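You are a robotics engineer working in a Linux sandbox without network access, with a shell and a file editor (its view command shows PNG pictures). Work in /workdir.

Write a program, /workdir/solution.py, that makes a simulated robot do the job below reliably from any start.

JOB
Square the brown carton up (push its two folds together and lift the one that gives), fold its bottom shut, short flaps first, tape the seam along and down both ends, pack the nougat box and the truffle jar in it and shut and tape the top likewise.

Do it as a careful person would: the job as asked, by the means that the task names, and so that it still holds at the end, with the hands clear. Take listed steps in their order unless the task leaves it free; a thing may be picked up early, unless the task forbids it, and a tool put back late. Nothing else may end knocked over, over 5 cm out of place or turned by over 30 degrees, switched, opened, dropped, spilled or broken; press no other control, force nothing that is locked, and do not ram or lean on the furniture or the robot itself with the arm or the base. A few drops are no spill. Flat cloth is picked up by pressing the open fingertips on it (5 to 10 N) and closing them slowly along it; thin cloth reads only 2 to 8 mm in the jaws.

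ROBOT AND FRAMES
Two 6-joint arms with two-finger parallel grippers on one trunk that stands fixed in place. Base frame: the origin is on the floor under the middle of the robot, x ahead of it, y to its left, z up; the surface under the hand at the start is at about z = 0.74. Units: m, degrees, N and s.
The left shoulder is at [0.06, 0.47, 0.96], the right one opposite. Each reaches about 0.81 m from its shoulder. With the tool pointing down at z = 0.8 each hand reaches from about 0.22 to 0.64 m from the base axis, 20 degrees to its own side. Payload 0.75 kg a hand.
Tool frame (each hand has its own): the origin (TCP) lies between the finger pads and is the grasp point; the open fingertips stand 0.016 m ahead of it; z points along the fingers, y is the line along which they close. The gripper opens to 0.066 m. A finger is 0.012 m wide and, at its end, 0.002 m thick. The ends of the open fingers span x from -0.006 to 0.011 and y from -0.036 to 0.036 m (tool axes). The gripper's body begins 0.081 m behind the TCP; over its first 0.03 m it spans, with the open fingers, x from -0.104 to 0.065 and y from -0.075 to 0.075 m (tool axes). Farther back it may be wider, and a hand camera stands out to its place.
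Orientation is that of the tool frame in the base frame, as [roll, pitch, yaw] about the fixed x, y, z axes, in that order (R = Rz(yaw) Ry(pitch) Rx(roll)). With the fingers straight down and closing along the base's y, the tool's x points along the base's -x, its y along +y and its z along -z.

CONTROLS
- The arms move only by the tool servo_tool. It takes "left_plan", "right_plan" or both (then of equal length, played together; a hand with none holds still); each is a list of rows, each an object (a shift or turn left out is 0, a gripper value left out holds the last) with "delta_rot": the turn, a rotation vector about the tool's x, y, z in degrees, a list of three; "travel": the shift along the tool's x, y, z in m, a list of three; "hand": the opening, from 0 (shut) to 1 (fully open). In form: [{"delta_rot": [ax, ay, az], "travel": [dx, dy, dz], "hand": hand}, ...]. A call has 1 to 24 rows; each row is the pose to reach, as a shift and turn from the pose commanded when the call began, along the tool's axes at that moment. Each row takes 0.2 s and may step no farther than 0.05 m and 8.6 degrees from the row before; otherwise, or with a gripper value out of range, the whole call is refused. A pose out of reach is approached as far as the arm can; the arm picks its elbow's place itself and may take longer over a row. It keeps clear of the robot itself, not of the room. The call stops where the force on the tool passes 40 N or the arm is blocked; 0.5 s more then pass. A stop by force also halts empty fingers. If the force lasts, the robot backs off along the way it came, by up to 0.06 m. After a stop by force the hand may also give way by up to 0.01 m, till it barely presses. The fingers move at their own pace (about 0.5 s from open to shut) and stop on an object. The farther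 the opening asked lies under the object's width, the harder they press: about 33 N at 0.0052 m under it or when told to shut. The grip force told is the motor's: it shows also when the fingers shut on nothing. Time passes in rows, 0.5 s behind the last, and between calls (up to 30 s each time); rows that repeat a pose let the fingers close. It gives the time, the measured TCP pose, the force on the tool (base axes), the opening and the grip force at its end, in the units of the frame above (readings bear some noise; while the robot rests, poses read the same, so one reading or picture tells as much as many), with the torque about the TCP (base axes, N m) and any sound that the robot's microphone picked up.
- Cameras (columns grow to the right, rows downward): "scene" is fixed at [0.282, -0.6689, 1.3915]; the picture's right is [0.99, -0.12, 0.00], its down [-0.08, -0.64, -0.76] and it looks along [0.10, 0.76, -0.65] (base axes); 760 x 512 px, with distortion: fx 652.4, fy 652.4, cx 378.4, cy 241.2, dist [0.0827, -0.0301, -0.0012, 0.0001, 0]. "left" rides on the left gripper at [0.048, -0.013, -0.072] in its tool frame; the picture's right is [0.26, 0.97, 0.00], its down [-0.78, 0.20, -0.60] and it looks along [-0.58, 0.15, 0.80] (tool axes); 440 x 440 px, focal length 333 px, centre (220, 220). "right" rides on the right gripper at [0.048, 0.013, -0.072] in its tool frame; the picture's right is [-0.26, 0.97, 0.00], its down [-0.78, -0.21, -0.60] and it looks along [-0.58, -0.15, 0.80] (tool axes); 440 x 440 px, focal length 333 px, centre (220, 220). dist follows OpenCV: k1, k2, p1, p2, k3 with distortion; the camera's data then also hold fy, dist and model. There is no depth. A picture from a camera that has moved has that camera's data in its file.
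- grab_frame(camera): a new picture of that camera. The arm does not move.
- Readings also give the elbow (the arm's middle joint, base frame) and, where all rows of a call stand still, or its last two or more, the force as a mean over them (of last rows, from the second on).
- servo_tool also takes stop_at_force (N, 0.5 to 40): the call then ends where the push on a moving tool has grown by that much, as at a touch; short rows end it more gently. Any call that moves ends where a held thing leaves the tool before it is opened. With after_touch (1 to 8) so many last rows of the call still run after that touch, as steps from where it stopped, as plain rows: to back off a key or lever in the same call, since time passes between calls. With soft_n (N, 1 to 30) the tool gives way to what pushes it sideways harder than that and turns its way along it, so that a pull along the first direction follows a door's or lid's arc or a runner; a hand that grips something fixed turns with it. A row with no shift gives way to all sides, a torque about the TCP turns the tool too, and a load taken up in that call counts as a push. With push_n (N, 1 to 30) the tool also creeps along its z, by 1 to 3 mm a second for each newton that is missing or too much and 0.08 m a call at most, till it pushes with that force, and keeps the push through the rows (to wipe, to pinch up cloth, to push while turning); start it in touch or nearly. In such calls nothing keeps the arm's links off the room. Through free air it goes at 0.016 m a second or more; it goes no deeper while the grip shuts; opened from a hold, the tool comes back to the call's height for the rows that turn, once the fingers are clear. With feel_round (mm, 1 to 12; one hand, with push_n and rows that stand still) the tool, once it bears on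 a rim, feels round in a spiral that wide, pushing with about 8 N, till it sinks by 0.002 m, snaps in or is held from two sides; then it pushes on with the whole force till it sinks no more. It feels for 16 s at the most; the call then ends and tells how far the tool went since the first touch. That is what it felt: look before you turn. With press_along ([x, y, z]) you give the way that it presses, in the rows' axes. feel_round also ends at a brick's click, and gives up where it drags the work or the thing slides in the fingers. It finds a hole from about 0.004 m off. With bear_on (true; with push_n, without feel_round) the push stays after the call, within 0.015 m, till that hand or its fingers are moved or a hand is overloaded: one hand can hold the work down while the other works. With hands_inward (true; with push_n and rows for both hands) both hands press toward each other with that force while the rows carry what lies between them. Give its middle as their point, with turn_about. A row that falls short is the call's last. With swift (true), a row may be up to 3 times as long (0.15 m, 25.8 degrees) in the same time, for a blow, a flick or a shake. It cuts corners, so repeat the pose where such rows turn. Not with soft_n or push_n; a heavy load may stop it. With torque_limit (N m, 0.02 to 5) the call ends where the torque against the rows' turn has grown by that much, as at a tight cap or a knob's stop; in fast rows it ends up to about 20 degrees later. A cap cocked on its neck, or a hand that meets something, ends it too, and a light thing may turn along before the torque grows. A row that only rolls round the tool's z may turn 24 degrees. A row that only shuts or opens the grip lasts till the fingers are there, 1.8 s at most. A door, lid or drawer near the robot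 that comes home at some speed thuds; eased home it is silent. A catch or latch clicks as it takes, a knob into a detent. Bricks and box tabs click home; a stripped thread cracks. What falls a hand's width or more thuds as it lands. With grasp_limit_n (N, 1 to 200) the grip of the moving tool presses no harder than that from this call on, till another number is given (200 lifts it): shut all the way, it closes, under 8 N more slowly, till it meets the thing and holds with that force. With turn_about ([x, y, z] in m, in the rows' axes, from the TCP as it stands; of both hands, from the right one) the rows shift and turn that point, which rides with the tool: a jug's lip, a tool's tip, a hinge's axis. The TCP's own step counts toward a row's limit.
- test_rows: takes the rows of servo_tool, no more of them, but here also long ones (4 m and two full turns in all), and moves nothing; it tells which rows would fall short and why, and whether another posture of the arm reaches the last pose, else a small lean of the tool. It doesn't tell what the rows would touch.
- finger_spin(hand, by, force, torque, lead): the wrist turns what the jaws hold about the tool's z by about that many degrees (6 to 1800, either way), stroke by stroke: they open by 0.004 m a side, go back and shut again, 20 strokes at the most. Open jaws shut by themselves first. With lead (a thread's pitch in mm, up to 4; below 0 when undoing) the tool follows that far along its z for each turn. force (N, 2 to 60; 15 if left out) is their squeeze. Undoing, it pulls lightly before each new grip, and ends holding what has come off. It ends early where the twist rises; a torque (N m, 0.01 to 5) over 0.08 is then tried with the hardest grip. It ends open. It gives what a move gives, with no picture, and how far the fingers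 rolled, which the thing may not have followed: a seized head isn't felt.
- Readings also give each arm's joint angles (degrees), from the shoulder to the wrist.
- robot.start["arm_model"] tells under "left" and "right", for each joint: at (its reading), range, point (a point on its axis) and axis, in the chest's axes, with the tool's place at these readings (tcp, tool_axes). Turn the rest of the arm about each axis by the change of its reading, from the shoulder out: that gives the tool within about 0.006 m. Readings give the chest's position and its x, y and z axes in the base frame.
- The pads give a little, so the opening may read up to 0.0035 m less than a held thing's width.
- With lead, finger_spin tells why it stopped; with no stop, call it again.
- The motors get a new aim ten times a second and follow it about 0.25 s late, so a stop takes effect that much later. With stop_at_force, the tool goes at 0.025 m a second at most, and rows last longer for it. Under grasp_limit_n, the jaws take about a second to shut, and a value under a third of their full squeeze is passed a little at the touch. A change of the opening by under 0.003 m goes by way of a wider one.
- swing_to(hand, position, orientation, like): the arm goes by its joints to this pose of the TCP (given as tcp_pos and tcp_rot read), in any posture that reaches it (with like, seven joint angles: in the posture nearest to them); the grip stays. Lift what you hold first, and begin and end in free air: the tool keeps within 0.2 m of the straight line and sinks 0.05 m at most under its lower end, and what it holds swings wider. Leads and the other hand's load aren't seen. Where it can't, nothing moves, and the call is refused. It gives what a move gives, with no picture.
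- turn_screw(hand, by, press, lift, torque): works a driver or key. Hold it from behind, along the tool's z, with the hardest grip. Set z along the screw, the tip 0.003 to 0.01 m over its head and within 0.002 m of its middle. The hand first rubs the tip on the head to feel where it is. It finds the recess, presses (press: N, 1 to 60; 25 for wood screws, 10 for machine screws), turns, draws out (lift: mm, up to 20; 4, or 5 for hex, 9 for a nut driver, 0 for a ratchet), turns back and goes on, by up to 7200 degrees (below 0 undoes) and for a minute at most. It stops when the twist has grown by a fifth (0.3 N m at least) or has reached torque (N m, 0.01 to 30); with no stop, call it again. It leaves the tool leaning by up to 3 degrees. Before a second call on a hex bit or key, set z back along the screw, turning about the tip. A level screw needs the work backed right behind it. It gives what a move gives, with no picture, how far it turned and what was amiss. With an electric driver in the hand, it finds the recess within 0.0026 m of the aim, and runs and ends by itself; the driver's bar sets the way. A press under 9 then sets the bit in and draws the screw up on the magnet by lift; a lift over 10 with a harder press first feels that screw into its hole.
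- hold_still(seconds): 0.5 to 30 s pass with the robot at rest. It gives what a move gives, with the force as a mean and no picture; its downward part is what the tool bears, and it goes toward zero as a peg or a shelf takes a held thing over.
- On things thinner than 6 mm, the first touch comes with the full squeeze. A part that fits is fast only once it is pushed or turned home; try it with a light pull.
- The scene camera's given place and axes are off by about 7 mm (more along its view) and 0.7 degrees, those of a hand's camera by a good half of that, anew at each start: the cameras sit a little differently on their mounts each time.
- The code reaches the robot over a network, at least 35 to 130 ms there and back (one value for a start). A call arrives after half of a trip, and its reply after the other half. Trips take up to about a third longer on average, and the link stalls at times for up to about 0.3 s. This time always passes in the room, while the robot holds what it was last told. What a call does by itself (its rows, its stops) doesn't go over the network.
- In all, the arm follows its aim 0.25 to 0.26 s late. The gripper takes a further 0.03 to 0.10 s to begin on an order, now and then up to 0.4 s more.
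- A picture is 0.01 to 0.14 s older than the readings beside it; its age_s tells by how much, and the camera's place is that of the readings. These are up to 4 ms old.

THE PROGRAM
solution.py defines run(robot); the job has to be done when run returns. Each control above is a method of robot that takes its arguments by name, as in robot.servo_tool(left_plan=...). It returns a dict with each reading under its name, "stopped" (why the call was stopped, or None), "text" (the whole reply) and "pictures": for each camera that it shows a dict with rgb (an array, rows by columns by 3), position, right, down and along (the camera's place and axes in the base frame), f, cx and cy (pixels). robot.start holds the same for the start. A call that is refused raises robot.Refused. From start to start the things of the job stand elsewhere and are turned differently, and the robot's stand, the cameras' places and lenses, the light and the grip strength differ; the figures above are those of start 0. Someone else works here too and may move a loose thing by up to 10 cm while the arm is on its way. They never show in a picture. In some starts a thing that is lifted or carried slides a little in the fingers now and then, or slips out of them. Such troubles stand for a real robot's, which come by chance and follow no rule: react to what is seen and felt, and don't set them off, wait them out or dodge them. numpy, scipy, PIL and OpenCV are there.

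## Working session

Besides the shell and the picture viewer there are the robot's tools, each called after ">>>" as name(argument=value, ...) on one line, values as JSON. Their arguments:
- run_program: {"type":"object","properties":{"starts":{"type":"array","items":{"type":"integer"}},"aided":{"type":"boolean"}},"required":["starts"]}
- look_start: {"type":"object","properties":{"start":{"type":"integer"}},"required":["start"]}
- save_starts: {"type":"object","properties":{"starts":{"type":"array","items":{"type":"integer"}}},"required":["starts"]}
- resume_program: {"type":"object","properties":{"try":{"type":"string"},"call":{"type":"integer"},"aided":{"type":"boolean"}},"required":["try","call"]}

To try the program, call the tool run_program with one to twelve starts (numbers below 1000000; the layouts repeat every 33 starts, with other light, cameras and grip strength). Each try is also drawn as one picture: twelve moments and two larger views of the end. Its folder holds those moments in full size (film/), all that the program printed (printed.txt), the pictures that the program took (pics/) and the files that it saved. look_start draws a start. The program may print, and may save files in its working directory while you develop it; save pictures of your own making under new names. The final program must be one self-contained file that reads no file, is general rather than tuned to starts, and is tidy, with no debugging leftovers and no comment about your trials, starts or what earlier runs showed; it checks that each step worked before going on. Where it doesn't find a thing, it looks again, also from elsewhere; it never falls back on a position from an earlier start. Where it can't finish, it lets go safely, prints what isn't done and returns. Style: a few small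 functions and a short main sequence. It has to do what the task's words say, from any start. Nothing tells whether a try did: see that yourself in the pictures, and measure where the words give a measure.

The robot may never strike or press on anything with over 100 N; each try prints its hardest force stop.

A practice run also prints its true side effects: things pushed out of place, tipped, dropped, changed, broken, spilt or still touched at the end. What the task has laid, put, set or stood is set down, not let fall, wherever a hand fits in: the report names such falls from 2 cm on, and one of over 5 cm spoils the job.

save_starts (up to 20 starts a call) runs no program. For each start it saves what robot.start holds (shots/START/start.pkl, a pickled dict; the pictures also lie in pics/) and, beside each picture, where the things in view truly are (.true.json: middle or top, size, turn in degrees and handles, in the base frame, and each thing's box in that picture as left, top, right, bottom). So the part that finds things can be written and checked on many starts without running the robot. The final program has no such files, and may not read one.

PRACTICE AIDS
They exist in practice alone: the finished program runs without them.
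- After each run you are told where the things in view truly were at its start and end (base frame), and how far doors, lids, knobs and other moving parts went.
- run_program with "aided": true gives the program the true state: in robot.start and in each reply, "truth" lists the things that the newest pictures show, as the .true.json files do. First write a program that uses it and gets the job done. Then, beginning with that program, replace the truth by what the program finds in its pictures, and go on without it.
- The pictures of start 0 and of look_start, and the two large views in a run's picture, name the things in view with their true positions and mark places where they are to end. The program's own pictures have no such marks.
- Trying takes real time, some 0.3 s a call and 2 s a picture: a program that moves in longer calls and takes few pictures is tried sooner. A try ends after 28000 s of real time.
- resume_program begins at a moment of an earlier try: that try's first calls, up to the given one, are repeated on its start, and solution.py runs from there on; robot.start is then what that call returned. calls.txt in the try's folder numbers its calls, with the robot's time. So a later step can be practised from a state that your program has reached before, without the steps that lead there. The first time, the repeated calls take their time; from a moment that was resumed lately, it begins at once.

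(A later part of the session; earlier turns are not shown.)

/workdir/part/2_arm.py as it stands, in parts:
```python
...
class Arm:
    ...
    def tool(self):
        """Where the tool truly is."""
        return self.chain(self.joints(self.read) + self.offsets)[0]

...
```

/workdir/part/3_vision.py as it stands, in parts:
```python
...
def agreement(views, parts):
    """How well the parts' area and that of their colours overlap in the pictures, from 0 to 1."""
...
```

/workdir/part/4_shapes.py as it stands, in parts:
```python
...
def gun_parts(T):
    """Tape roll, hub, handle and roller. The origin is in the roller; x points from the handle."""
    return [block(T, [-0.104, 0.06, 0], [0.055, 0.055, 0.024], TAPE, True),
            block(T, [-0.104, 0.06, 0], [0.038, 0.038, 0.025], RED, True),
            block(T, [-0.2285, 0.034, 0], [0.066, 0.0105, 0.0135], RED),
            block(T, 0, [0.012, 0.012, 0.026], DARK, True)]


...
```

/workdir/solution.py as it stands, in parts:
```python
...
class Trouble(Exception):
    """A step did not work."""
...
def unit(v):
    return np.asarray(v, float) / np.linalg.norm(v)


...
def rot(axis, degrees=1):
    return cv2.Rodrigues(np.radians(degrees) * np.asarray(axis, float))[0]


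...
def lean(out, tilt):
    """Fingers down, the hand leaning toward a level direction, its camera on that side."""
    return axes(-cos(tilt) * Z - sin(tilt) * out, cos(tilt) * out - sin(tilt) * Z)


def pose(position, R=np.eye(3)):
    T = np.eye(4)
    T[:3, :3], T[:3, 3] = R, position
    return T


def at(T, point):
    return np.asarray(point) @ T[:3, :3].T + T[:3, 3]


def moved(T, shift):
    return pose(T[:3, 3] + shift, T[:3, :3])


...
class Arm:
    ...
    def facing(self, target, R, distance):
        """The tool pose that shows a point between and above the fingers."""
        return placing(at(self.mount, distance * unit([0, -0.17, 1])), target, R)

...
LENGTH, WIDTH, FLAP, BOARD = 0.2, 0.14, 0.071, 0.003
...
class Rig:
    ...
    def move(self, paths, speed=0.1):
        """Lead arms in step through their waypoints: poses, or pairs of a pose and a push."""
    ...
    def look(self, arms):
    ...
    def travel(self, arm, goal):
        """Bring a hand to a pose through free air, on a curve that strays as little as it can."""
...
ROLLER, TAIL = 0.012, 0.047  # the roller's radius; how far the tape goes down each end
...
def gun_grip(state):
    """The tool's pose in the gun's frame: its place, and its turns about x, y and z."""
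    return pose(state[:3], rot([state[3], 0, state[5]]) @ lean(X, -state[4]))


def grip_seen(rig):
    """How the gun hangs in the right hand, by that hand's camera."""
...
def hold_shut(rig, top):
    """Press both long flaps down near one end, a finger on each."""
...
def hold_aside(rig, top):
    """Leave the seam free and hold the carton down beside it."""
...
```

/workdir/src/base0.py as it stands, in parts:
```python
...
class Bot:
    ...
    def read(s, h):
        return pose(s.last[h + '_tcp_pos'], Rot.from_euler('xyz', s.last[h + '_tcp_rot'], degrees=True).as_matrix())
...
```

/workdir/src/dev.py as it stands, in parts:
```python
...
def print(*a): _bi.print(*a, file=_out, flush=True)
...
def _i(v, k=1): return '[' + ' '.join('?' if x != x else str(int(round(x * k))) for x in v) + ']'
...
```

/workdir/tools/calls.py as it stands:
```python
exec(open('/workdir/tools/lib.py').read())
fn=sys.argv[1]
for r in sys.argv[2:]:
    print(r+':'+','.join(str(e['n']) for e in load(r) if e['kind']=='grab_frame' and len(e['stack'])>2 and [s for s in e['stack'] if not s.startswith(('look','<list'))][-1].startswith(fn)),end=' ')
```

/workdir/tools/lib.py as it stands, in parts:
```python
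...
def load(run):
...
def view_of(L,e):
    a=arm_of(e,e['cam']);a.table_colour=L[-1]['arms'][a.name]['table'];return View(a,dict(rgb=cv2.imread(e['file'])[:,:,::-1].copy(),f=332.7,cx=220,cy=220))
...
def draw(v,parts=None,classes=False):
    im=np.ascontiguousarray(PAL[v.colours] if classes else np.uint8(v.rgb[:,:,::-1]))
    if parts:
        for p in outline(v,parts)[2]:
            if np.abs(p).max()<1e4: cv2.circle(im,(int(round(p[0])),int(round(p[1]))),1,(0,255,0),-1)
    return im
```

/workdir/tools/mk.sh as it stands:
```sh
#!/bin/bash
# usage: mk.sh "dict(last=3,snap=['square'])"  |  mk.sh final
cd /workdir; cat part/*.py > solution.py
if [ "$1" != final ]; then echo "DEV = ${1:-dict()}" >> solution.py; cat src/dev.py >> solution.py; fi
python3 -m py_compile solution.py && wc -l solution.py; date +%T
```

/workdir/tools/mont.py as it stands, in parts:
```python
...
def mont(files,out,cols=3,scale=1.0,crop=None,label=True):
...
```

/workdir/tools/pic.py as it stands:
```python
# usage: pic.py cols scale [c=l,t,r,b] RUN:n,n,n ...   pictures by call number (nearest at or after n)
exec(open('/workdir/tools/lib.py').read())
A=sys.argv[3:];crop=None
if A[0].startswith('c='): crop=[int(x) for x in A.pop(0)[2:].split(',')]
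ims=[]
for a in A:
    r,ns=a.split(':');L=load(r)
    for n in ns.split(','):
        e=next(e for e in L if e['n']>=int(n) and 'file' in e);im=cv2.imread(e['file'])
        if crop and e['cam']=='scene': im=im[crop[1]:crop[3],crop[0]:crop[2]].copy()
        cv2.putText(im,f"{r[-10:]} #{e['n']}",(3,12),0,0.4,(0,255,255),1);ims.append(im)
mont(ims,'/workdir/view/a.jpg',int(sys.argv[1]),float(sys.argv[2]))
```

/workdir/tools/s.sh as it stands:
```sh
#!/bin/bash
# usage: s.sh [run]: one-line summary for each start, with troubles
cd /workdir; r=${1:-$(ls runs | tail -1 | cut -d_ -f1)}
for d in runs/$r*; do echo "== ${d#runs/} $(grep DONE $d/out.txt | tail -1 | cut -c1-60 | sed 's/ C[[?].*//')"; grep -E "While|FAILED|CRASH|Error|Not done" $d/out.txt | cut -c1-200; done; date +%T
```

```bash
cd /workdir && tools/s.sh 059; for r in 059_start3 059_start0 059_start5 059_start2; do python3 tools/gun.py $r 0 420 | cut -c1-140 | grep -v "want\[115\|want\[30"; echo; done
```

```text
== 059_start0 DONE 9 folding the long bottom flaps call=331 t=697
While taping the bottom: the tape does not go down an end.
While taping the bottom: the tape does not go down an end.
FAILED taping the bottom
== 059_start19 DONE 18 putting the tape gun back call=700 t=1580
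== 059_start2 DONE 18 putting the tape gun back call=716 t=1615
== 059_start24 DONE 18 putting the tape gun back call=734 t=1715
While moving the truffle jar aside: the truffle jar is no longer where it was.
== 059_start3 DONE 9 folding the long bottom flaps call=333 t=703
While taping the bottom: the tape does not go down an end.
While taping the bottom: the tape does not go down an end.
FAILED taping the bottom
== 059_start5 DONE 9 folding the long bottom flaps call=336 t=688
While taping the bottom: the tape does not go down an end.
While taping the bottom: the tape gun is no longer where it was.
FAILED taping the bottom
17:36:31
#379 want[-145 0 -47] F[0 0 0] read[-77 -1 9] true[-73 -4 11] th42 beta42 C[-3 2 0] h-0 [90 90 2 1] rip, rip, rip 
#380 want[-145 0 -47] F[0 0 0] read[-120 10 -11] true[-117 -4 -9] th36 beta38 C[-4 1 0] h-0 [90 90 2 0] rip, rip 
#381 want[-145 0 -47] F[0 0 0] read[-135 11 -20] true[-117 -4 -9] th45 beta39 C[-3 3 0] h-0 [90 90 1 2]  
#382 want[-145 0 30] F[0 0 0] read[-147 1 30] true[-149 -12 28] th61 beta39 C[-3 2 0] h-0 [90 90 2 0]  

#376 want[-145 0 -47] F[0 0 0] read[-78 -2 8] true[-73 -3 10] th43 beta35 C[-4 -4 0] h-0 [90 90 2 0] rip, rip, rip, rip 
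#377 want[-145 0 -47] F[0 0 0] read[-120 9 -12] true[-115 -1 -9] th36 beta32 C[-4 -4 0] h-0 [90 90 2 0] rip, rip 
#378 want[-145 0 -47] F[0 0 0] read[-132 10 -19] true[-116 -3 -8] th46 beta31 C[-4 -4 0] h-0 [90 90 2 0]  
#379 want[-145 0 30] F[0 0 0] read[-147 1 29] true[-144 -4 31] th60 beta34 C[-4 -4 0] h-0 [90 90 2 0]  

#382 want[-145 0 -47] F[0 0 0] read[-79 -2 7] true[-75 -6 10] th43 beta36 C[0 -4 0] h-0 [90 90 1 0] rip, rip, rip 
#383 want[-145 0 -47] F[0 0 0] read[-119 10 -14] true[-114 -5 -9] th36 beta32 C[0 -4 0] h0 [90 90 1 1] rip, rip 
#384 want[-145 0 -47] F[0 0 0] read[-132 10 -20] true[-116 -5 -8] th45 beta33 C[1 -3 0] h0 [90 90 0 2]  
#385 want[-145 0 30] F[0 0 0] read[-147 0 29] true[-144 -8 32] th60 beta35 C[1 -3 0] h0 [90 90 0 2]  

#396 want[-145 0 -47] F[0 0 0] read[-74 1 11] true[-73 -3 11] th42 beta35 C[-4 -1 0] h-1 [90 90 2 1] rip, rip, rip, rip 
#397 want[-145 0 -47] F[0 0 0] read[-107 0 -46] true[-117 -6 -56] th45 beta35 C[-4 -1 0] h-1 [90 90 2 1] rip, rip 
#398 want[-145 0 -47] F[0 0 0] read[-147 -1 -47] true[-160 -9 -55] th60 beta34 C[-4 -1 0] h-1 [90 90 2 1] snap 
#399 want[-145 0 30] F[0 0 0] read[-148 1 28] true[-162 -6 21] th64 beta35 C[-4 -1 0] h-1 [90 90 2 1]  
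```

```bash
cd /workdir && cat > exp/g1.py <<'E'

import inspect as _ins
def draw_tape(rig, top):
    arm, grip = rig.right, gun_grip(grip_seen(rig))
    end = LENGTH / 2 + BOARD + ROLLER
    def way(x, z, slope, push_x=0, push_z=0):
        return top @ pose([x, 0, z], rot(Y, slope) @ rot(X, 90)) @ grip, top[:3, :3] @ [push_x, 0, push_z]
    def roll(*stages):
        rig.move({arm: [way(*stage) for stage in stages]}, 0.04)
    rig.travel(arm, moved(way(end + 0.03, -TAIL, 85)[0], -0.1 * top[:3, 1]))
    grip = gun_grip(grip_seen(rig))
    arm.contact = np.linalg.inv(grip)[:3, 3]
    hold_shut(rig, top)
    force = 7.5
    roll((end + 0.025, -TAIL, 92), (end + 0.003, -TAIL, 99), (end, -TAIL, 99, -force), (end, -0.009, 99, -force), (end, -0.006, 98))
    roll((end, 0.014, 92), (0.087, 0.015, 80), (0.084, ROLLER, 76, -1, -6), (0.03, ROLLER, 70, -1, -6))
    hold_aside(rig, top)
    for s in ((-0.04, ROLLER, 55, -1, -6), (-0.088, ROLLER, 40, -1, -6), (-0.1, 0.013, 38), (-end - 0.003, ROLLER, 35), (-end - 0.003, 0, 35),(-end - 0.003, -0.008, 35), (-end - 0.003, -0.016, 35), (-end, -0.018, 35, 3), (-end, -0.019, 35, 6.5), (-end, -0.03, 35, 6.5), (-end, -TAIL, 35, 6.5, -1), (-end, -.03, 35, 0)):
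        roll(s)
    rig.move({rig.left: [rig.left.goal, moved(rig.left.goal, 0.08 * Z + 0.08 * top[:3, 1])]})
    for tilt, d in ((35, .24), (50, .22)):
        rig.travel(rig.left, rig.left.facing(at(top, [-.11, 0, -.005]), lean(unit(top[:3, 1] - .1 * top[:3, 0]), tilt), d))
        rig.look([rig.left])
    raise Trouble('end')
E
tools/mk.sh "dict(tries=1)" && cat exp/g1.py >> solution.py
```

```text
1486 solution.py
17:37:13
```

>>> resume_program(try="runs/059_start0", call=331, aided=true)

```text
start 0: the program ran to its end; ended at 824 s after 64 calls; force stops 0; side effects: order gun is still touched; picture: runs/060_start0/film.png
truly, at the start (base frame, m): brown carton middle [0.35, 0.048, 0.742], turned -84.0 degrees; nougat box middle [0.363, 0.304, 0.757], turned 71.0 degrees; brown carton inside top [0.306, 0.043, 0.813], turned -84.0 degrees; truffle jar middle [0.445, -0.289, 0.776], turned -171.0 degrees; brown carton back wall middle [0.365, -0.091, 0.751], turned to 178.0 degrees (shut 90.0, open 0.0); brown carton back bottom flap middle [0.279, -0.101, 0.751], turned to 0.0 degrees (shut 90.0, open 0.0); brown carton right wall middle [0.368, -0.122, 0.744], turned to 2.0 degrees (shut 90.0, open 0.0); brown carton right bottom flap middle [0.286, -0.13, 0.744], turned to -0.0 degrees (shut 90.0, open 0.0); brown carton back top flap middle [0.451, -0.082, 0.751], turned to 0.0 degrees (shut 90.0, open 0.0); brown carton right top flap middle [0.45, -0.113, 0.744], turned to -0.0 degrees (shut 90.0, open 0.0); brown carton front bottom flap middle [0.264, 0.038, 0.742], turned to 0.0 degrees (shut 90.0, open 0.0); brown carton left wall middle [0.347, 0.078, 0.748], turned to 2.0 degrees (shut 90.0, open 0.0); brown carton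 left top flap middle [0.429, 0.086, 0.748], turned to 0.0 degrees (shut 90.0, open 0.0); brown carton left bottom flap middle [0.265, 0.069, 0.748], turned to 0.0 degrees (shut 90.0, open 0.0); brown carton front top flap middle [0.436, 0.057, 0.742], turned to 0.0 degrees (shut 90.0, open 0.0); leaflet middle [0.649, 0.077, 0.873], turned -79.0 degrees
truly, at the end (base frame, m): brown carton middle [0.331, -0.087, 0.861], turned -27.0 degrees; nougat box middle [0.358, 0.388, 0.757], turned -1.0 degrees; brown carton inside top [0.364, -0.023, 0.906], turned -27.0 degrees; red tape gun middle [0.177, 0.068, 1.023], turned -27.0 degrees; brown carton left bottom flap middle [0.305, 0.007, 0.908], turned to 89.9 degrees (shut 90.0, open 0.0); brown carton left wall middle [0.273, 0.024, 0.861], turned to 89.7 degrees (shut 90.0, open 0.0); brown carton back bottom flap middle [0.381, 0.009, 0.912], turned to 90.2 degrees (shut 90.0, open 0.0); brown carton back wall middle [0.397, 0.041, 0.861], turned to 90.3 degrees (shut 90.0, open 0.0); brown carton left top flap middle [0.273, 0.024, 0.779], turned to 0.0 degrees (shut 90.0, open 0.0); brown carton front bottom flap middle [0.347, -0.055, 0.912], turned to 90.3 degrees (shut 90.0, open 0.0); brown carton right bottom flap middle [0.423, -0.053, 0.908], turned to 89.9 degrees (shut 90.0, open 0.0); brown carton right wall middle [0.455, -0.069, 0.861], turned to 89.7 degrees (shut 90.0, open 0.0); brown carton front top flap middle [0.331, -0.085, 0.775], turned to 2.0 degrees (shut 90.0, open 0.0); brown carton right top flap middle [0.454, -0.069, 0.779], turned to -0.0 degrees (shut 90.0, open 0.0); leaflet middle [0.649, 0.077, 0.873], turned -79.0 degrees
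truly, parts that move: brown carton back wall turns from 90 (shut) to 0 (open) degrees: 178 at the start, 45 to 178 on the way, 90.3 at the end; brown carton back bottom flap turns from 90 (shut) to 0 (open) degrees: 0 at the start, -12.3 to 90.4 on the way, 90.2 at the end; brown carton right wall turns from 90 (shut) to 0 (open) degrees: 2 at the start, 2 to 135 on the way, 89.7 at the end; brown carton right bottom flap turns from 90 (shut) to 0 (open) degrees: -0 at the start, -0 to 138.5 on the way, 89.9 at the end; brown carton back top flap turns from 90 (shut) to 0 (open) degrees: 0 at the start, -0.3 to 4 on the way, -0.3 at the end; brown carton right top flap turns from 90 (shut) to 0 (open) degrees: -0 at the start, -0 to -0 on the way, -0 at the end; brown carton front bottom flap turns from 90 (shut) to 0 (open) degrees: 0 at the start, -1.4 to 90.4 on the way, 90.3 at the end; brown carton left wall turns from 90 (shut) to 0 (open) degrees: 2 at the start, 2 to 135 on the way, 89.7 at the end
```

```bash
cd /workdir && python3 tools/gun.py 060_start0 | cut -c1-140; tail -3 runs/060_start0/out.txt | cut -c1-200; python3 tools/pic.py 2 1.3 060_start0:389,393
```

```text
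#367 want[115 0 -6] F[0 0 0] read[100 3 -10] true[116 -2 -15] th95 beta35 C[-4 -4 0] h-0 [90 90 2 0] rip, rip 
#368 want[115 0 -6] F[0 0 0] read[115 3 -7] true[121 -3 -8] th96 beta35 C[-4 -4 0] h-0 [90 90 2 0]  
#369 want[30 0 12] F[-1 0 -6] read[39 0 10] true[45 -5 11] th69 beta35 C[-4 -4 0] h-0 [90 90 1 0] rip, rip 
#370 want[30 0 12] F[-1 0 -6] read[28 -1 10] true[35 -6 11] th68 beta34 C[-4 -4 0] h-0 [90 90 1 0]  
#376 want[-40 0 12] F[-1 0 -6] read[-42 -1 8] true[-37 -4 10] th54 beta35 C[-4 -4 0] h-0 [90 90 1 0] rip, rip, rip 
#377 want[-88 0 12] F[-1 0 -6] read[-92 -3 7] true[-85 -5 11] th39 beta34 C[-4 -4 0] h-0 [90 90 1 0] rip, rip 
#378 want[-100 0 13] F[0 0 0] read[-102 0 11] true[-98 -4 14] th38 beta34 C[-4 -4 0] h-0 [90 90 1 0]  
#379 want[-118 0 12] F[0 0 0] read[-121 0 10] true[-115 -4 14] th35 beta34 C[-4 -4 0] h-0 [90 90 1 0]  
#380 want[-118 0 0] F[0 0 0] read[-119 -1 -2] true[-115 -3 1] th35 beta34 C[-4 -4 0] h-0 [90 90 1 0]  
#381 want[-118 0 -8] F[0 0 0] read[-120 -1 -11] true[-116 -4 -7] th35 beta34 C[-4 -4 0] h-0 [90 90 1 0]  
#382 want[-118 0 -16] F[0 0 0] read[-120 1 -13] true[-116 -3 -9] th34 beta34 C[-4 -4 0] h-1 [90 90 1 1]  
#383 want[-115 0 -18] F[3 0 0] read[-120 3 -13] true[-115 -4 -9] th33 beta33 C[-4 -4 0] h-1 [90 90 1 1] rip 
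#384 want[-115 0 -19] F[7 0 0] read[-117 4 -10] true[-116 -3 -10] th33 beta33 C[-4 -4 0] h-1 [90 90 1 1]  
#385 want[-115 0 -30] F[7 0 0] read[-116 6 -10] true[-116 -2 -10] th33 beta33 C[-4 -4 0] h-1 [90 90 1 1]  
#386 want[-115 0 -47] F[7 0 -1] read[-119 10 -14] true[-115 -2 -11] th29 beta32 C[-4 -4 0] h-1 [90 90 1 1]  
#387 want[-115 0 -30] F[0 0 0] read[-120 5 -15] true[-117 -3 -12] th32 beta32 C[-4 -5 0] h-1 [90 90 2 0]  
While taping the bottom: end.
FAILED taping the bottom
END 395 C[364 -23 861] h-27 up0 a90 B[90 90 90 90] T[2 0 ? 0]
```

View /workdir/view/a.jpg

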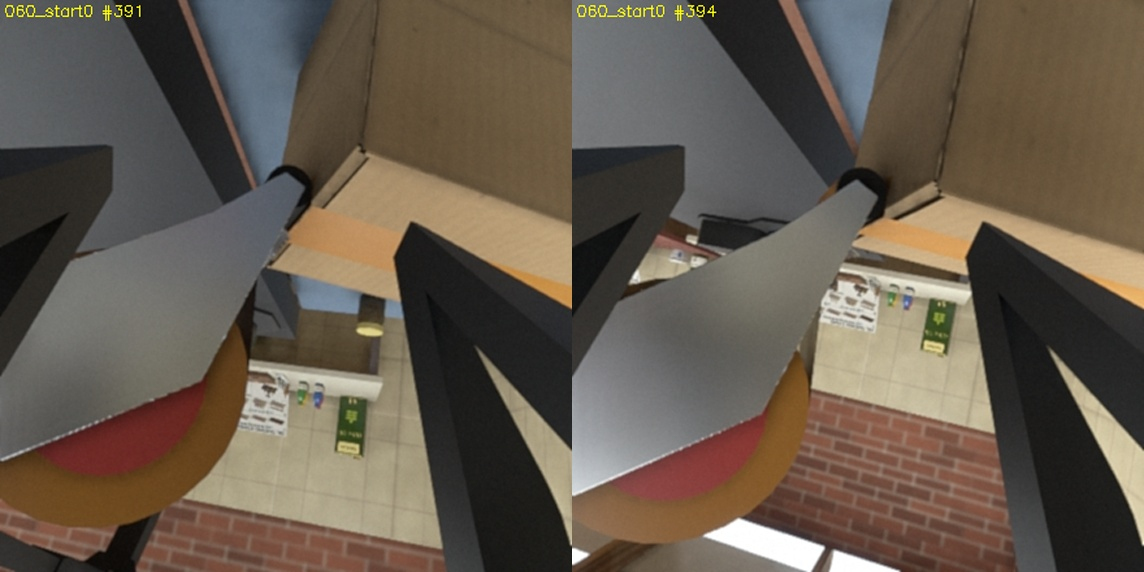

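```bash
cd /workdir && python3 - <<'E'
s=open('exp/g1.py').read()
a=s.index("    for s in ((-0.04");b=s.index("        roll(s)")
s=s[:a]+"    for s in ((-0.04, ROLLER, 55, -1, -6), (-0.088, ROLLER, 40, -1, -6), (-0.1, 0.013, 38), (-end - 0.003, ROLLER, 35), (-end - 0.003, -0.02, 35), (-end - 0.006, -0.02, 35), (-end - 0.009, -0.02, 35), (-end - 0.013, -0.02, 35), (-end - 0.018, -0.02, 35), (-end - 0.025, -0.02, 35), (-end - 0.035, -0.02, 35), (-end - 0.008, -0.02, 35), (-end, -0.02, 35, 1), (-end, -0.02, 35, 3), (-end, -0.02, 35, 6.5), (-end, -0.03, 35, 6.5), (-end, -TAIL, 35, 6.5, -1),(-end, -TAIL, 35, 1)):\n"+s[b:]
open('exp/g2.py','w').write(s)
E
tools/mk.sh "dict(tries=1)" && cat exp/g2.py >> solution.py
```

```text
1486 solution.py
17:54:45
```

>>> resume_program(try="runs/059_start0", call=331, aided=true)

```text
start 0: the program ran to its end; ended at 832 s after 70 calls; force stops 0; side effects: order gun is still touched; picture: runs/061_start0/film.png
truly, at the start (base frame, m): brown carton middle [0.35, 0.048, 0.742], turned -84.0 degrees; nougat box middle [0.363, 0.304, 0.757], turned 71.0 degrees; brown carton inside top [0.306, 0.043, 0.813], turned -84.0 degrees; truffle jar middle [0.445, -0.289, 0.776], turned -171.0 degrees; brown carton back wall middle [0.365, -0.091, 0.751], turned to 178.0 degrees (shut 90.0, open 0.0); brown carton back bottom flap middle [0.279, -0.101, 0.751], turned to 0.0 degrees (shut 90.0, open 0.0); brown carton right wall middle [0.368, -0.122, 0.744], turned to 2.0 degrees (shut 90.0, open 0.0); brown carton right bottom flap middle [0.286, -0.13, 0.744], turned to -0.0 degrees (shut 90.0, open 0.0); brown carton back top flap middle [0.451, -0.082, 0.751], turned to 0.0 degrees (shut 90.0, open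 0.0); brown carton right top flap middle [0.45, -0.113, 0.744], turned to -0.0 degrees (shut 90.0, open 0.0); brown carton front bottom flap middle [0.264, 0.038, 0.742], turned to 0.0 degrees (shut 90.0, open 0.0); brown carton left wall middle [0.347, 0.078, 0.748], turned to 2.0 degrees (shut 90.0, open 0.0); brown carton left top flap middle [0.429, 0.086, 0.748], turned to 0.0 degrees (shut 90.0, open 0.0); brown carton left bottom flap middle [0.265, 0.069, 0.748], turned to 0.0 degrees (shut 90.0, open 0.0); brown carton front top flap middle [0.436, 0.057, 0.742], turned to 0.0 degrees (shut 90.0, open 0.0); leaflet middle [0.649, 0.077, 0.873], turned -79.0 degrees
truly, at the end (base frame, m): brown carton middle [0.332, -0.085, 0.861], turned -27.0 degrees; nougat box middle [0.358, 0.388, 0.757], turned -1.0 degrees; brown carton inside top [0.364, -0.021, 0.906], turned -27.0 degrees; red tape gun middle [0.186, 0.066, 0.994], turned -26.0 degrees; brown carton left bottom flap middle [0.306, 0.009, 0.908], turned to 90.0 degrees (shut 90.0, open 0.0); brown carton left wall middle [0.274, 0.026, 0.861], turned to 89.6 degrees (shut 90.0, open 0.0); brown carton back bottom flap middle [0.381, 0.011, 0.912], turned to 90.3 degrees (shut 90.0, open 0.0); brown carton back wall middle [0.398, 0.043, 0.861], turned to 90.4 degrees (shut 90.0, open 0.0); brown carton left top flap middle [0.274, 0.026, 0.779], turned to 0.0 degrees (shut 90.0, open 0.0); brown carton front bottom flap middle [0.348, -0.053, 0.912], turned to 90.3 degrees (shut 90.0, open 0.0); brown carton right bottom flap middle [0.423, -0.051, 0.908], turned to 90.0 degrees (shut 90.0, open 0.0); brown carton right wall middle [0.455, -0.067, 0.861], turned to 89.6 degrees (shut 90.0, open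 0.0); brown carton front top flap middle [0.332, -0.084, 0.775], turned to 1.0 degrees (shut 90.0, open 0.0); brown carton right top flap middle [0.455, -0.067, 0.779], turned to -0.0 degrees (shut 90.0, open 0.0); leaflet middle [0.649, 0.077, 0.873], turned -79.0 degrees
truly, parts that move: brown carton back wall turns from 90 (shut) to 0 (open) degrees: 178 at the start, 90.3 to 178 on the way, 90.4 at the end; brown carton back bottom flap turns from 90 (shut) to 0 (open) degrees: 0 at the start, 0 to 90.4 on the way, 90.3 at the end; brown carton right wall turns from 90 (shut) to 0 (open) degrees: 2 at the start, 2 to 89.7 on the way, 89.6 at the end; brown carton right bottom flap turns from 90 (shut) to 0 (open) degrees: -0 at the start, -0 to 90.3 on the way, 90 at the end; brown carton back top flap turns from 90 (shut) to 0 (open) degrees: 0 at the start, 0 to 0.9 on the way, 0.9 at the end; brown carton right top flap turns from 90 (shut) to 0 (open) degrees: -0 at the start, -0 to -0 on the way, -0 at the end; brown carton front bottom flap turns from 90 (shut) to 0 (open) degrees: 0 at the start, 0 to 90.4 on the way, 90.3 at the end; brown carton left wall turns from 90 (shut) to 0 (open) degrees: 2 at the start, 2 to 89.7 on the way, 89.6 at the end
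```

```bash
cd /workdir && python3 tools/gun.py 061_start0 376 999| cut -c1-140
```

```text
#376 want[-40 0 12] F[-1 0 -6] read[-42 -1 8] true[-36 -7 11] th54 beta34 C[-4 -4 0] h-0 [90 90 2 ?] rip, rip, rip 
#377 want[-88 0 12] F[-1 0 -6] read[-92 -3 6] true[-85 -8 11] th39 beta34 C[-4 -4 0] h-0 [90 90 2 ?] rip, rip 
#378 want[-100 0 13] F[0 0 0] read[-102 0 11] true[-97 -5 14] th38 beta34 C[-4 -4 0] h-1 [90 90 2 ?]  
#379 want[-118 0 12] F[0 0 0] read[-120 0 10] true[-114 -6 14] th35 beta34 C[-4 -4 0] h-1 [90 90 2 ?]  
#380 want[-118 0 -20] F[0 0 0] read[-120 1 -13] true[-115 -4 -9] th33 beta34 C[-4 -3 0] h-0 [90 90 1 ?]  
#381 want[-121 0 -20] F[0 0 0] read[-120 2 -14] true[-116 -4 -10] th33 beta34 C[-4 -3 0] h-0 [90 90 1 ?] rip 
#382 want[-124 0 -20] F[0 0 0] read[-120 2 -14] true[-116 -4 -9] th33 beta34 C[-4 -3 0] h-0 [90 90 1 ?]  
#383 want[-128 0 -20] F[0 0 0] read[-129 1 -21] true[-124 -5 -17] th34 beta34 C[-4 -3 0] h-0 [90 90 1 ?]  
#384 want[-133 0 -20] F[0 0 0] read[-134 2 -21] true[-130 -5 -18] th35 beta34 C[-4 -3 0] h-0 [90 90 1 ?]  
#385 want[-140 0 -20] F[0 0 0] read[-141 1 -22] true[-136 -5 -18] th35 beta34 C[-4 -3 0] h-0 [90 90 1 ?]  
#386 want[-150 0 -20] F[0 0 0] read[-152 0 -22] true[-147 -4 -19] th35 beta34 C[-4 -3 0] h-0 [90 90 1 ?]  
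#387 want[-123 0 -20] F[0 0 0] read[-124 0 -25] true[-119 -7 -22] th35 beta34 C[-4 -3 0] h-0 [90 90 1 ?]  
#388 want[-115 0 -20] F[1 0 0] read[-121 1 -24] true[-116 -5 -21] th35 beta34 C[-4 -3 0] h-0 [90 90 1 ?]  
#389 want[-115 0 -20] F[3 0 0] read[-119 0 -23] true[-116 -5 -22] th35 beta34 C[-4 -3 0] h-0 [90 90 1 ?] rip 
#390 want[-115 0 -20] F[7 0 0] read[-116 0 -20] true[-117 -6 -23] th37 beta34 C[-4 -3 0] h-0 [90 90 1 ?]  
#391 want[-115 0 -30] F[7 0 0] read[-115 2 -26] true[-116 -3 -28] th36 beta35 C[-3 -3 0] h-1 [90 90 1 ?]  
#392 want[-115 0 -47] F[7 0 -1] read[-114 0 -47] true[-118 -3 -51] th37 beta35 C[-3 -3 0] h-0 [90 90 1 ?] rip 
#393 want[-115 0 -47] F[1 0 0] read[-114 2 -47] true[-116 -2 -50] th37 beta35 C[-3 -3 0] h-0 [90 90 1 ?]  
```

```bash
cd /workdir && grep -B3 "no longer" runs/059_start5/out.txt | cut -c1-150; sed -n '/DONE 12/,$p' runs/059_start2/out.txt | cut -c1-150 | awk '!/^#/ || $1!=p {print} {p=$1}'; python3 tools/pic.py 4 0.75 $(python3 tools/calls.py check_tape 059_start2 059_start19 059_start24)
```

```text
#443 tape gun [528 -308] [-228] s=0.77 (1s) | err [72 -22] yaw -20.0 tilt 0 z 0.769
#446 tape gun [468 -507] [-106] s=0.73 (1s) | err [44 41] yaw -20.0 tilt 0 z 0.769
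#451 tape gun [546 -306] [-235] s=0.83 (1s) | err [72 -27] yaw -20.0 tilt 0 z 0.769
While taping the bottom: the tape gun is no longer where it was.
DONE 12 spreading the long flaps call=489 t=1068 C[356 -23 792] h154 up180 a89 B[90 90 90 90] T[-63 0 -63 0]
#495 carton [360 -23] [-25 0 91 90 -62 0 -62 0] s=0.98 (1s) | C[356 -23 792] h154 up180 a89 B[90 90 90 90] T[-63 0 -63 0]
#499 nougat box [419 392] [-1 0] s=0.95 (0s) | err [-2 2] yaw -1.0 tilt 0 z 0.757
#504 nougat box [419 391] [0 0] s=0.98 (0s) | err [-2 1] yaw -1.0 tilt 0 z 0.757
#517 nougat box [344 -55] [155 0] s=0.78 (0s) | err [2 -4] yaw -25.0 tilt 0 z 0.764
DONE 13 packing the nougat box call=518 t=1127 C[350 -28 792] h157 up180 a89 B[90 90 90 90] T[-63 0 -62 0]
#525 carton [354 -29] [-22 0 91 90 -63 0 -62 0] s=0.94 (1s) | C[350 -28 792] h157 up180 a89 B[90 90 90 90] T[-63 0 -62 0]
#529 truffle jar [330 -573] [0 0] s=0.95 (0s) | err [10 -4] yaw -57.0 tilt 0 z 0.776
#535 truffle jar [332 -570] [0 0] s=0.97 (0s) | err [12 -1] yaw -57.0 tilt 0 z 0.776
#551 truffle jar [365 1] [-112 0] s=0.92 (0s) | err [4 -1] yaw 147.0 tilt 0 z 0.78
DONE 14 packing the truffle jar call=552 t=1218 C[350 -28 792] h157 up180 a89 B[90 90 90 90] T[-63 0 -62 0]
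#559 carton [354 -30] [-22 0 91 90 -63 0 -62 0] s=0.93 (1s) | C[350 -28 792] h157 up180 a89 B[90 90 90 90] T[-63 0 -62 0]
#585 carton [354 -31] [-22 0 91 90 -63 87 -62 83] s=0.95 (1s) | C[350 -31 792] h158 up180 a89 B[90 90 90 90] T[-63 82 -62 83]
DONE 15 folding the short top flaps call=586 t=1306 C[350 -31 792] h158 up180 a89 B[90 90 90 90] T[-63 82 -62 83]
#592 carton [354 -31] [-22 0 91 90 -62 96 -62 83] s=0.95 (1s) | C[350 -31 792] h158 up180 a89 B[90 90 90 90] T[-63 82 -62 83]
#617 carton [356 -30] [-22 0 90 90 45 103 45 83] s=0.99 (1s) | C[352 -30 792] h158 up180 a90 B[90 ? 90 90] T[44 86 44 86]
DONE 16 folding the long top flaps call=618 t=1381 C[352 -30 792] h158 up180 a90 B[90 ? 90 90] T[44 86 44 86]
#624 carton [356 -30] [-22 0 90 90 45 105 44 83] s=0.99 (1s) | C[352 -30 792] h158 up180 a90 B[90 ? 90 90] T[44 86 44 86]
#628 tape gun [591 -575] [-20] s=0.85 (1s) | err [7 -1] yaw -22.0 tilt 0 z 0.769
#633 tape gun [589 -575] [-21] s=0.92 (0s) | err [6 1] yaw -22.0 tilt 0 z 0.769
#683 carton [355 -30] [-22 0 90 90 90 91 89 90] s=0.99 (1s) | C[352 -30 792] h158 up180 a90 B[90 ? 90 90] T[90 90 90 90]
DONE 17 taping the top call=693 t=1570 C?
#698 tape gun [580 -575] [-21] s=0.85 (1s) | err [7 -1] yaw -23.0 tilt 0 z 0.769
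#703 tape gun [577 -570] [-21] s=0.92 (0s) | err [4 4] yaw -23.0 tilt 0 z 0.769
#712 tape gun [596 -498] [6] s=0.87 (1s) | err [8 -1] yaw 5.0 tilt 0 z 0.769
DONE 18 putting the tape gun back call=716 t=1615 C?
END 717 C?
```

View /workdir/view/a.jpg

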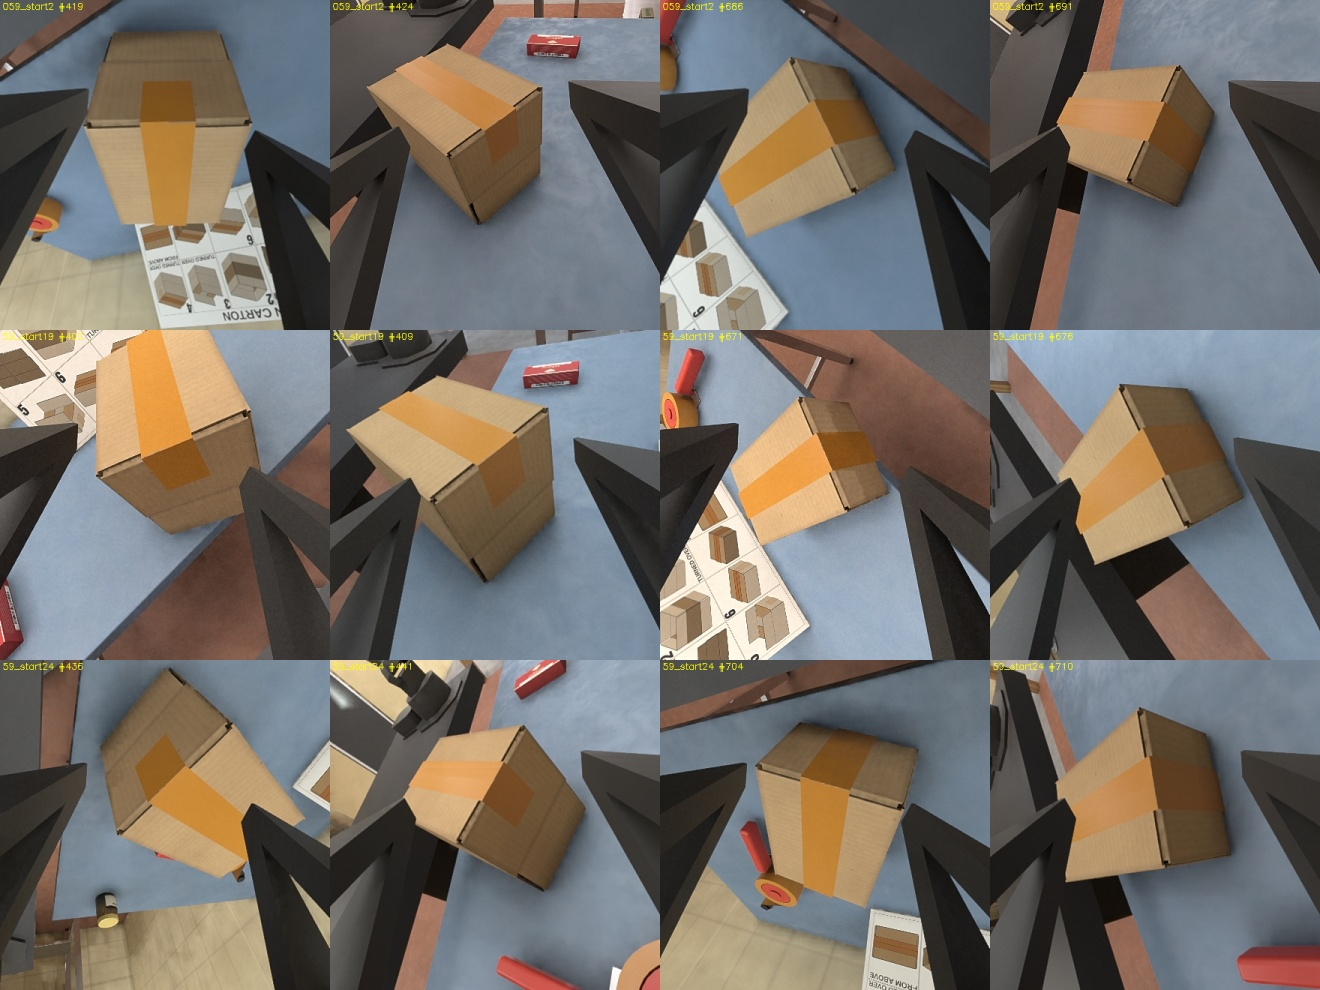

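```bash
cd /workdir && grep "tape gun \[" runs/059_start5/out.txt | cut -c1-100; cat tools/ov.py; python3 tools/ov.py 4 0.75 059_start5:438,438c,443,443c,446,446c,451,451c
```

```text
#115 tape gun [659 -323] [21] s=0.90 (24s) | err [-2 3] yaw 21.0 tilt 0 z 0.769
#120 tape gun [662 -320] [21] s=0.86 (1s) | err [1 6] yaw 21.0 tilt 0 z 0.769
#124 tape gun [663 -320] [21] s=0.92 (0s) | err [1 5] yaw 21.0 tilt 0 z 0.769
#134 tape gun [691 -529] [-19] s=0.86 (1s) | err [4 8] yaw -19.0 tilt 0 z 0.769
#346 tape gun [692 -529] [-19] s=0.87 (1s) | err [4 8] yaw -19.0 tilt 0 z 0.769
#351 tape gun [689 -533] [-19] s=0.93 (0s) | err [2 5] yaw -19.0 tilt 0 z 0.769
#425 tape gun [542 -541] [-66] s=0.60 (1s) | err [19 36] yaw -20.0 tilt 0 z 0.769
#428 tape gun [473 -511] [-103] s=0.82 (1s) | err [43 42] yaw -20.0 tilt 0 z 0.769
#432 tape gun [469 -512] [-103] s=0.44 (1s) | err [39 41] yaw -20.0 tilt 0 z 0.769
#435 tape gun [468 -507] [-106] s=0.45 (1s) | err [43 42] yaw -20.0 tilt 0 z 0.769
#440 tape gun [632 -515] [-19] s=0.75 (1s) | err [1 7] yaw -20.0 tilt 0 z 0.769
#443 tape gun [528 -308] [-228] s=0.77 (1s) | err [72 -22] yaw -20.0 tilt 0 z 0.769
#446 tape gun [468 -507] [-106] s=0.73 (1s) | err [44 41] yaw -20.0 tilt 0 z 0.769
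#451 tape gun [546 -306] [-235] s=0.83 (1s) | err [72 -27] yaw -20.0 tilt 0 z 0.769
# usage: ov.py cols scale run:n[c] ...   overlays the fit made at call n
exec(open('/workdir/tools/lib.py').read())
ims=[];C={}
for a in sys.argv[3:]:
    run,n=a.split(':');cl=n.endswith('c');n=int(n.rstrip('c'));L=C.setdefault(run,None) or load(run);C[run]=L
    e=next(e for e in L if e['n']==n);name,g,st,sc,k=e['fits'][0]
    for v in views_at(L,n,k)[-4:]:
        parts=SH[name].parts(st) if name in SH else e['parts']
        ims.append(draw(v,[Part(*p) for p in parts]))
        if cl: ims.append(draw(v,[Part(*p) for p in parts],True))
mont(ims,'/workdir/view/a.jpg',int(sys.argv[1]),float(sys.argv[2]))Traceback (most recent call last):
  File "/workdir/tools/ov.py", line 5, in <module>
    run,n=a.split(':');cl=n.endswith('c');n=int(n.rstrip('c'));L=C.setdefault(run,None) or load(run);C[run]=L
                                            ~~~^^^^^^^^^^^^^^^
ValueError: invalid literal for int() with base 10: '438,438c,443,443c,446,446c,451,451'
```

View /workdir/view/a.jpg

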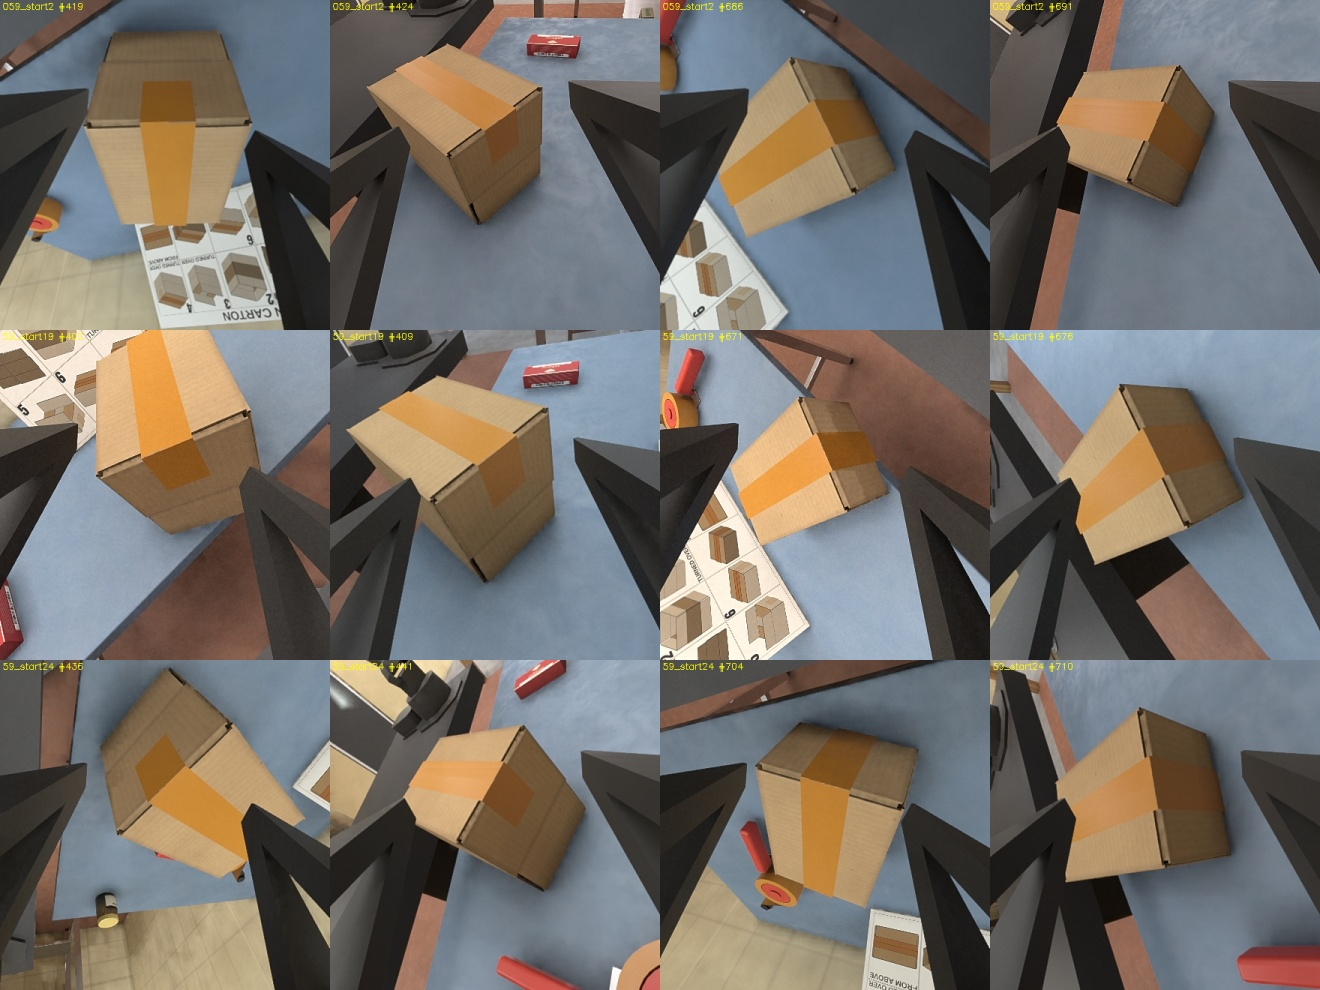

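```bash
cd /workdir && cat > tools/item.py <<'E'
# usage: item.py RUN name from to : true track of a thing
exec(open('/workdir/tools/lib.py').read())
last=None
for e in load(sys.argv[1]):
    if int(sys.argv[3])<=e['n']<=int(sys.argv[4]):
        g=next((v for k,v in e['truth'].items() if sys.argv[2] in k),None)
        s=g and f"{_i(g['centre'],1000)} yaw{g['yaw']} tilt{g['tilt']}"
        if s!=last or e['rep'].get('heard'): print(e['n'],'>'.join(x.split(':')[0] for x in e['stack'] if not x.startswith(('move','send','<')))[-40:],s,'gap',e['read']['left_finger_gap'],e['read']['right_finger_gap'],e['rep'].get('heard',''))
        last=s
E
python3 tools/item.py 059_start5 gun 386 430; python3 tools/ov.py 4 0.75 059_start5:425c 059_start5:440c
```

```text
386 tape>draw_tape [213 48 1095] yaw-28.0 tilt89 gap 0.0656 0.0218 
387 tape>travel [213 48 1098] yaw-28.0 tilt89 gap 0.0656 0.0218 
390 tape>lay_gun_down>travel [584 -338 967] yaw-40.0 tilt32 gap 0.0656 0.0218 snap
391 tape>lay_gun_down>travel [515 -425 833] yaw-19.0 tilt1 gap 0.0656 0.0218 
392 tape>lay_gun_down [514 -427 774] yaw-20.0 tilt1 gap 0.0656 0.0218 
393 tape>lay_gun_down [513 -426 770] yaw-19.0 tilt1 gap 0.0656 0.0218 
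394 tape>lay_gun_down>let_go>grip [513 -426 769] yaw-20.0 tilt0 gap 0.0656 0.0326 
399 tape>check_tape>watch>grip None gap 0.0656 0.0656 
415 back_off>travel [513 -426 769] yaw-20.0 tilt0 gap 0.0656 0.0656 
```

```bash
cd /workdir && cat > tools/gs.py <<'E'
# usage: gs.py RUN... : re-run grip_seen on logged pictures
exec(open('/workdir/tools/lib.py').read())
ims=[]
class R: right=None
for r in sys.argv[1:]:
    L=load(r);o=r
    for e in L:
        if e['kind']=='grab_frame' and any(s.startswith('grip_seen') for s in e['stack']):
            v=view_of(L,e);R.look=lambda a:[v];R.right=v.arm
            try: s=grip_seen(R)
            except Trouble: o+=f" #{e['n']} TROUBLE";ims+=[draw(v),draw(v,None,True)];continue
            G=v.tool@np.linalg.inv(gun_grip(s));P=gun_parts(G);g=e['truth']['red tape gun'];a=agreement([v],P)
            o+=f" #{e['n']}[{s[0]*1000:.0f} {s[2]*1000:.0f} {s[4]:.0f}] {a:.2f}"
            if np.linalg.norm(at(G,[-.1425,.0515,0])-g['centre'])>.018 or os.environ.get('ALL'): ims+=[draw(v,P),draw(v,P,True)];o+='!'
    print(o)
if ims: mont(ims[:8],'/workdir/view/b.jpg',4,.75)
E
OMP_NUM_THREADS=1 python3 tools/gs.py 059_start{0,2,3,5,19,24}; python3 - <<'E'
import cv2,numpy as np
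a,b=cv2.imread('/workdir/view/a.jpg'),cv2.imread('/workdir/view/b.jpg');b=np.pad(b,((0,0),(0,a.shape[1]-b.shape[1]),(0,0)));cv2.imwrite('/workdir/view/a.jpg',np.vstack([a,b]))
E
```

```text
059_start0 #350[-209 -0 34] 0.89! #354[-192 5 34] 0.91 #383[-192 4 33] 0.87 #428[-199 -0 35] 0.88! #432[-190 7 35] 0.92 #461[-190 3 33] 0.87
059_start2 #371[-203 2 28] 0.92! #374[-194 6 36] 0.92 #403[-202 8 38] 0.81 #638[-210 2 33] 0.92! #641[-194 7 34] 0.91 #671[-204 2 44] 0.82
059_start3 #353[-204 1 45] 0.93 #357[-193 4 41] 0.93 #386[-194 2 39] 0.89 #431[-203 -1 36] 0.92 #435[-191 5 36] 0.92 #464[-192 4 34] 0.87
059_start5 #356[-211 4 35] 0.92! #360[-194 6 36] 0.92 #389[-249 3 36] 0.85!
059_start19 #353[-205 -0 38] 0.93 #357[-194 5 40] 0.91 #386[-199 10 39] 0.82 #623[-206 1 38] 0.92 #627[-194 8 39] 0.91 #656[-201 11 40] 0.81
059_start24 #387[-194 -2 51] 0.92 #391[-196 -0 53] 0.92 #420[-192 -4 62] 0.84 #655[-193 -1 52] 0.93 #659[-195 1 53] 0.93 #688[-195 -6 65] 0.84
```

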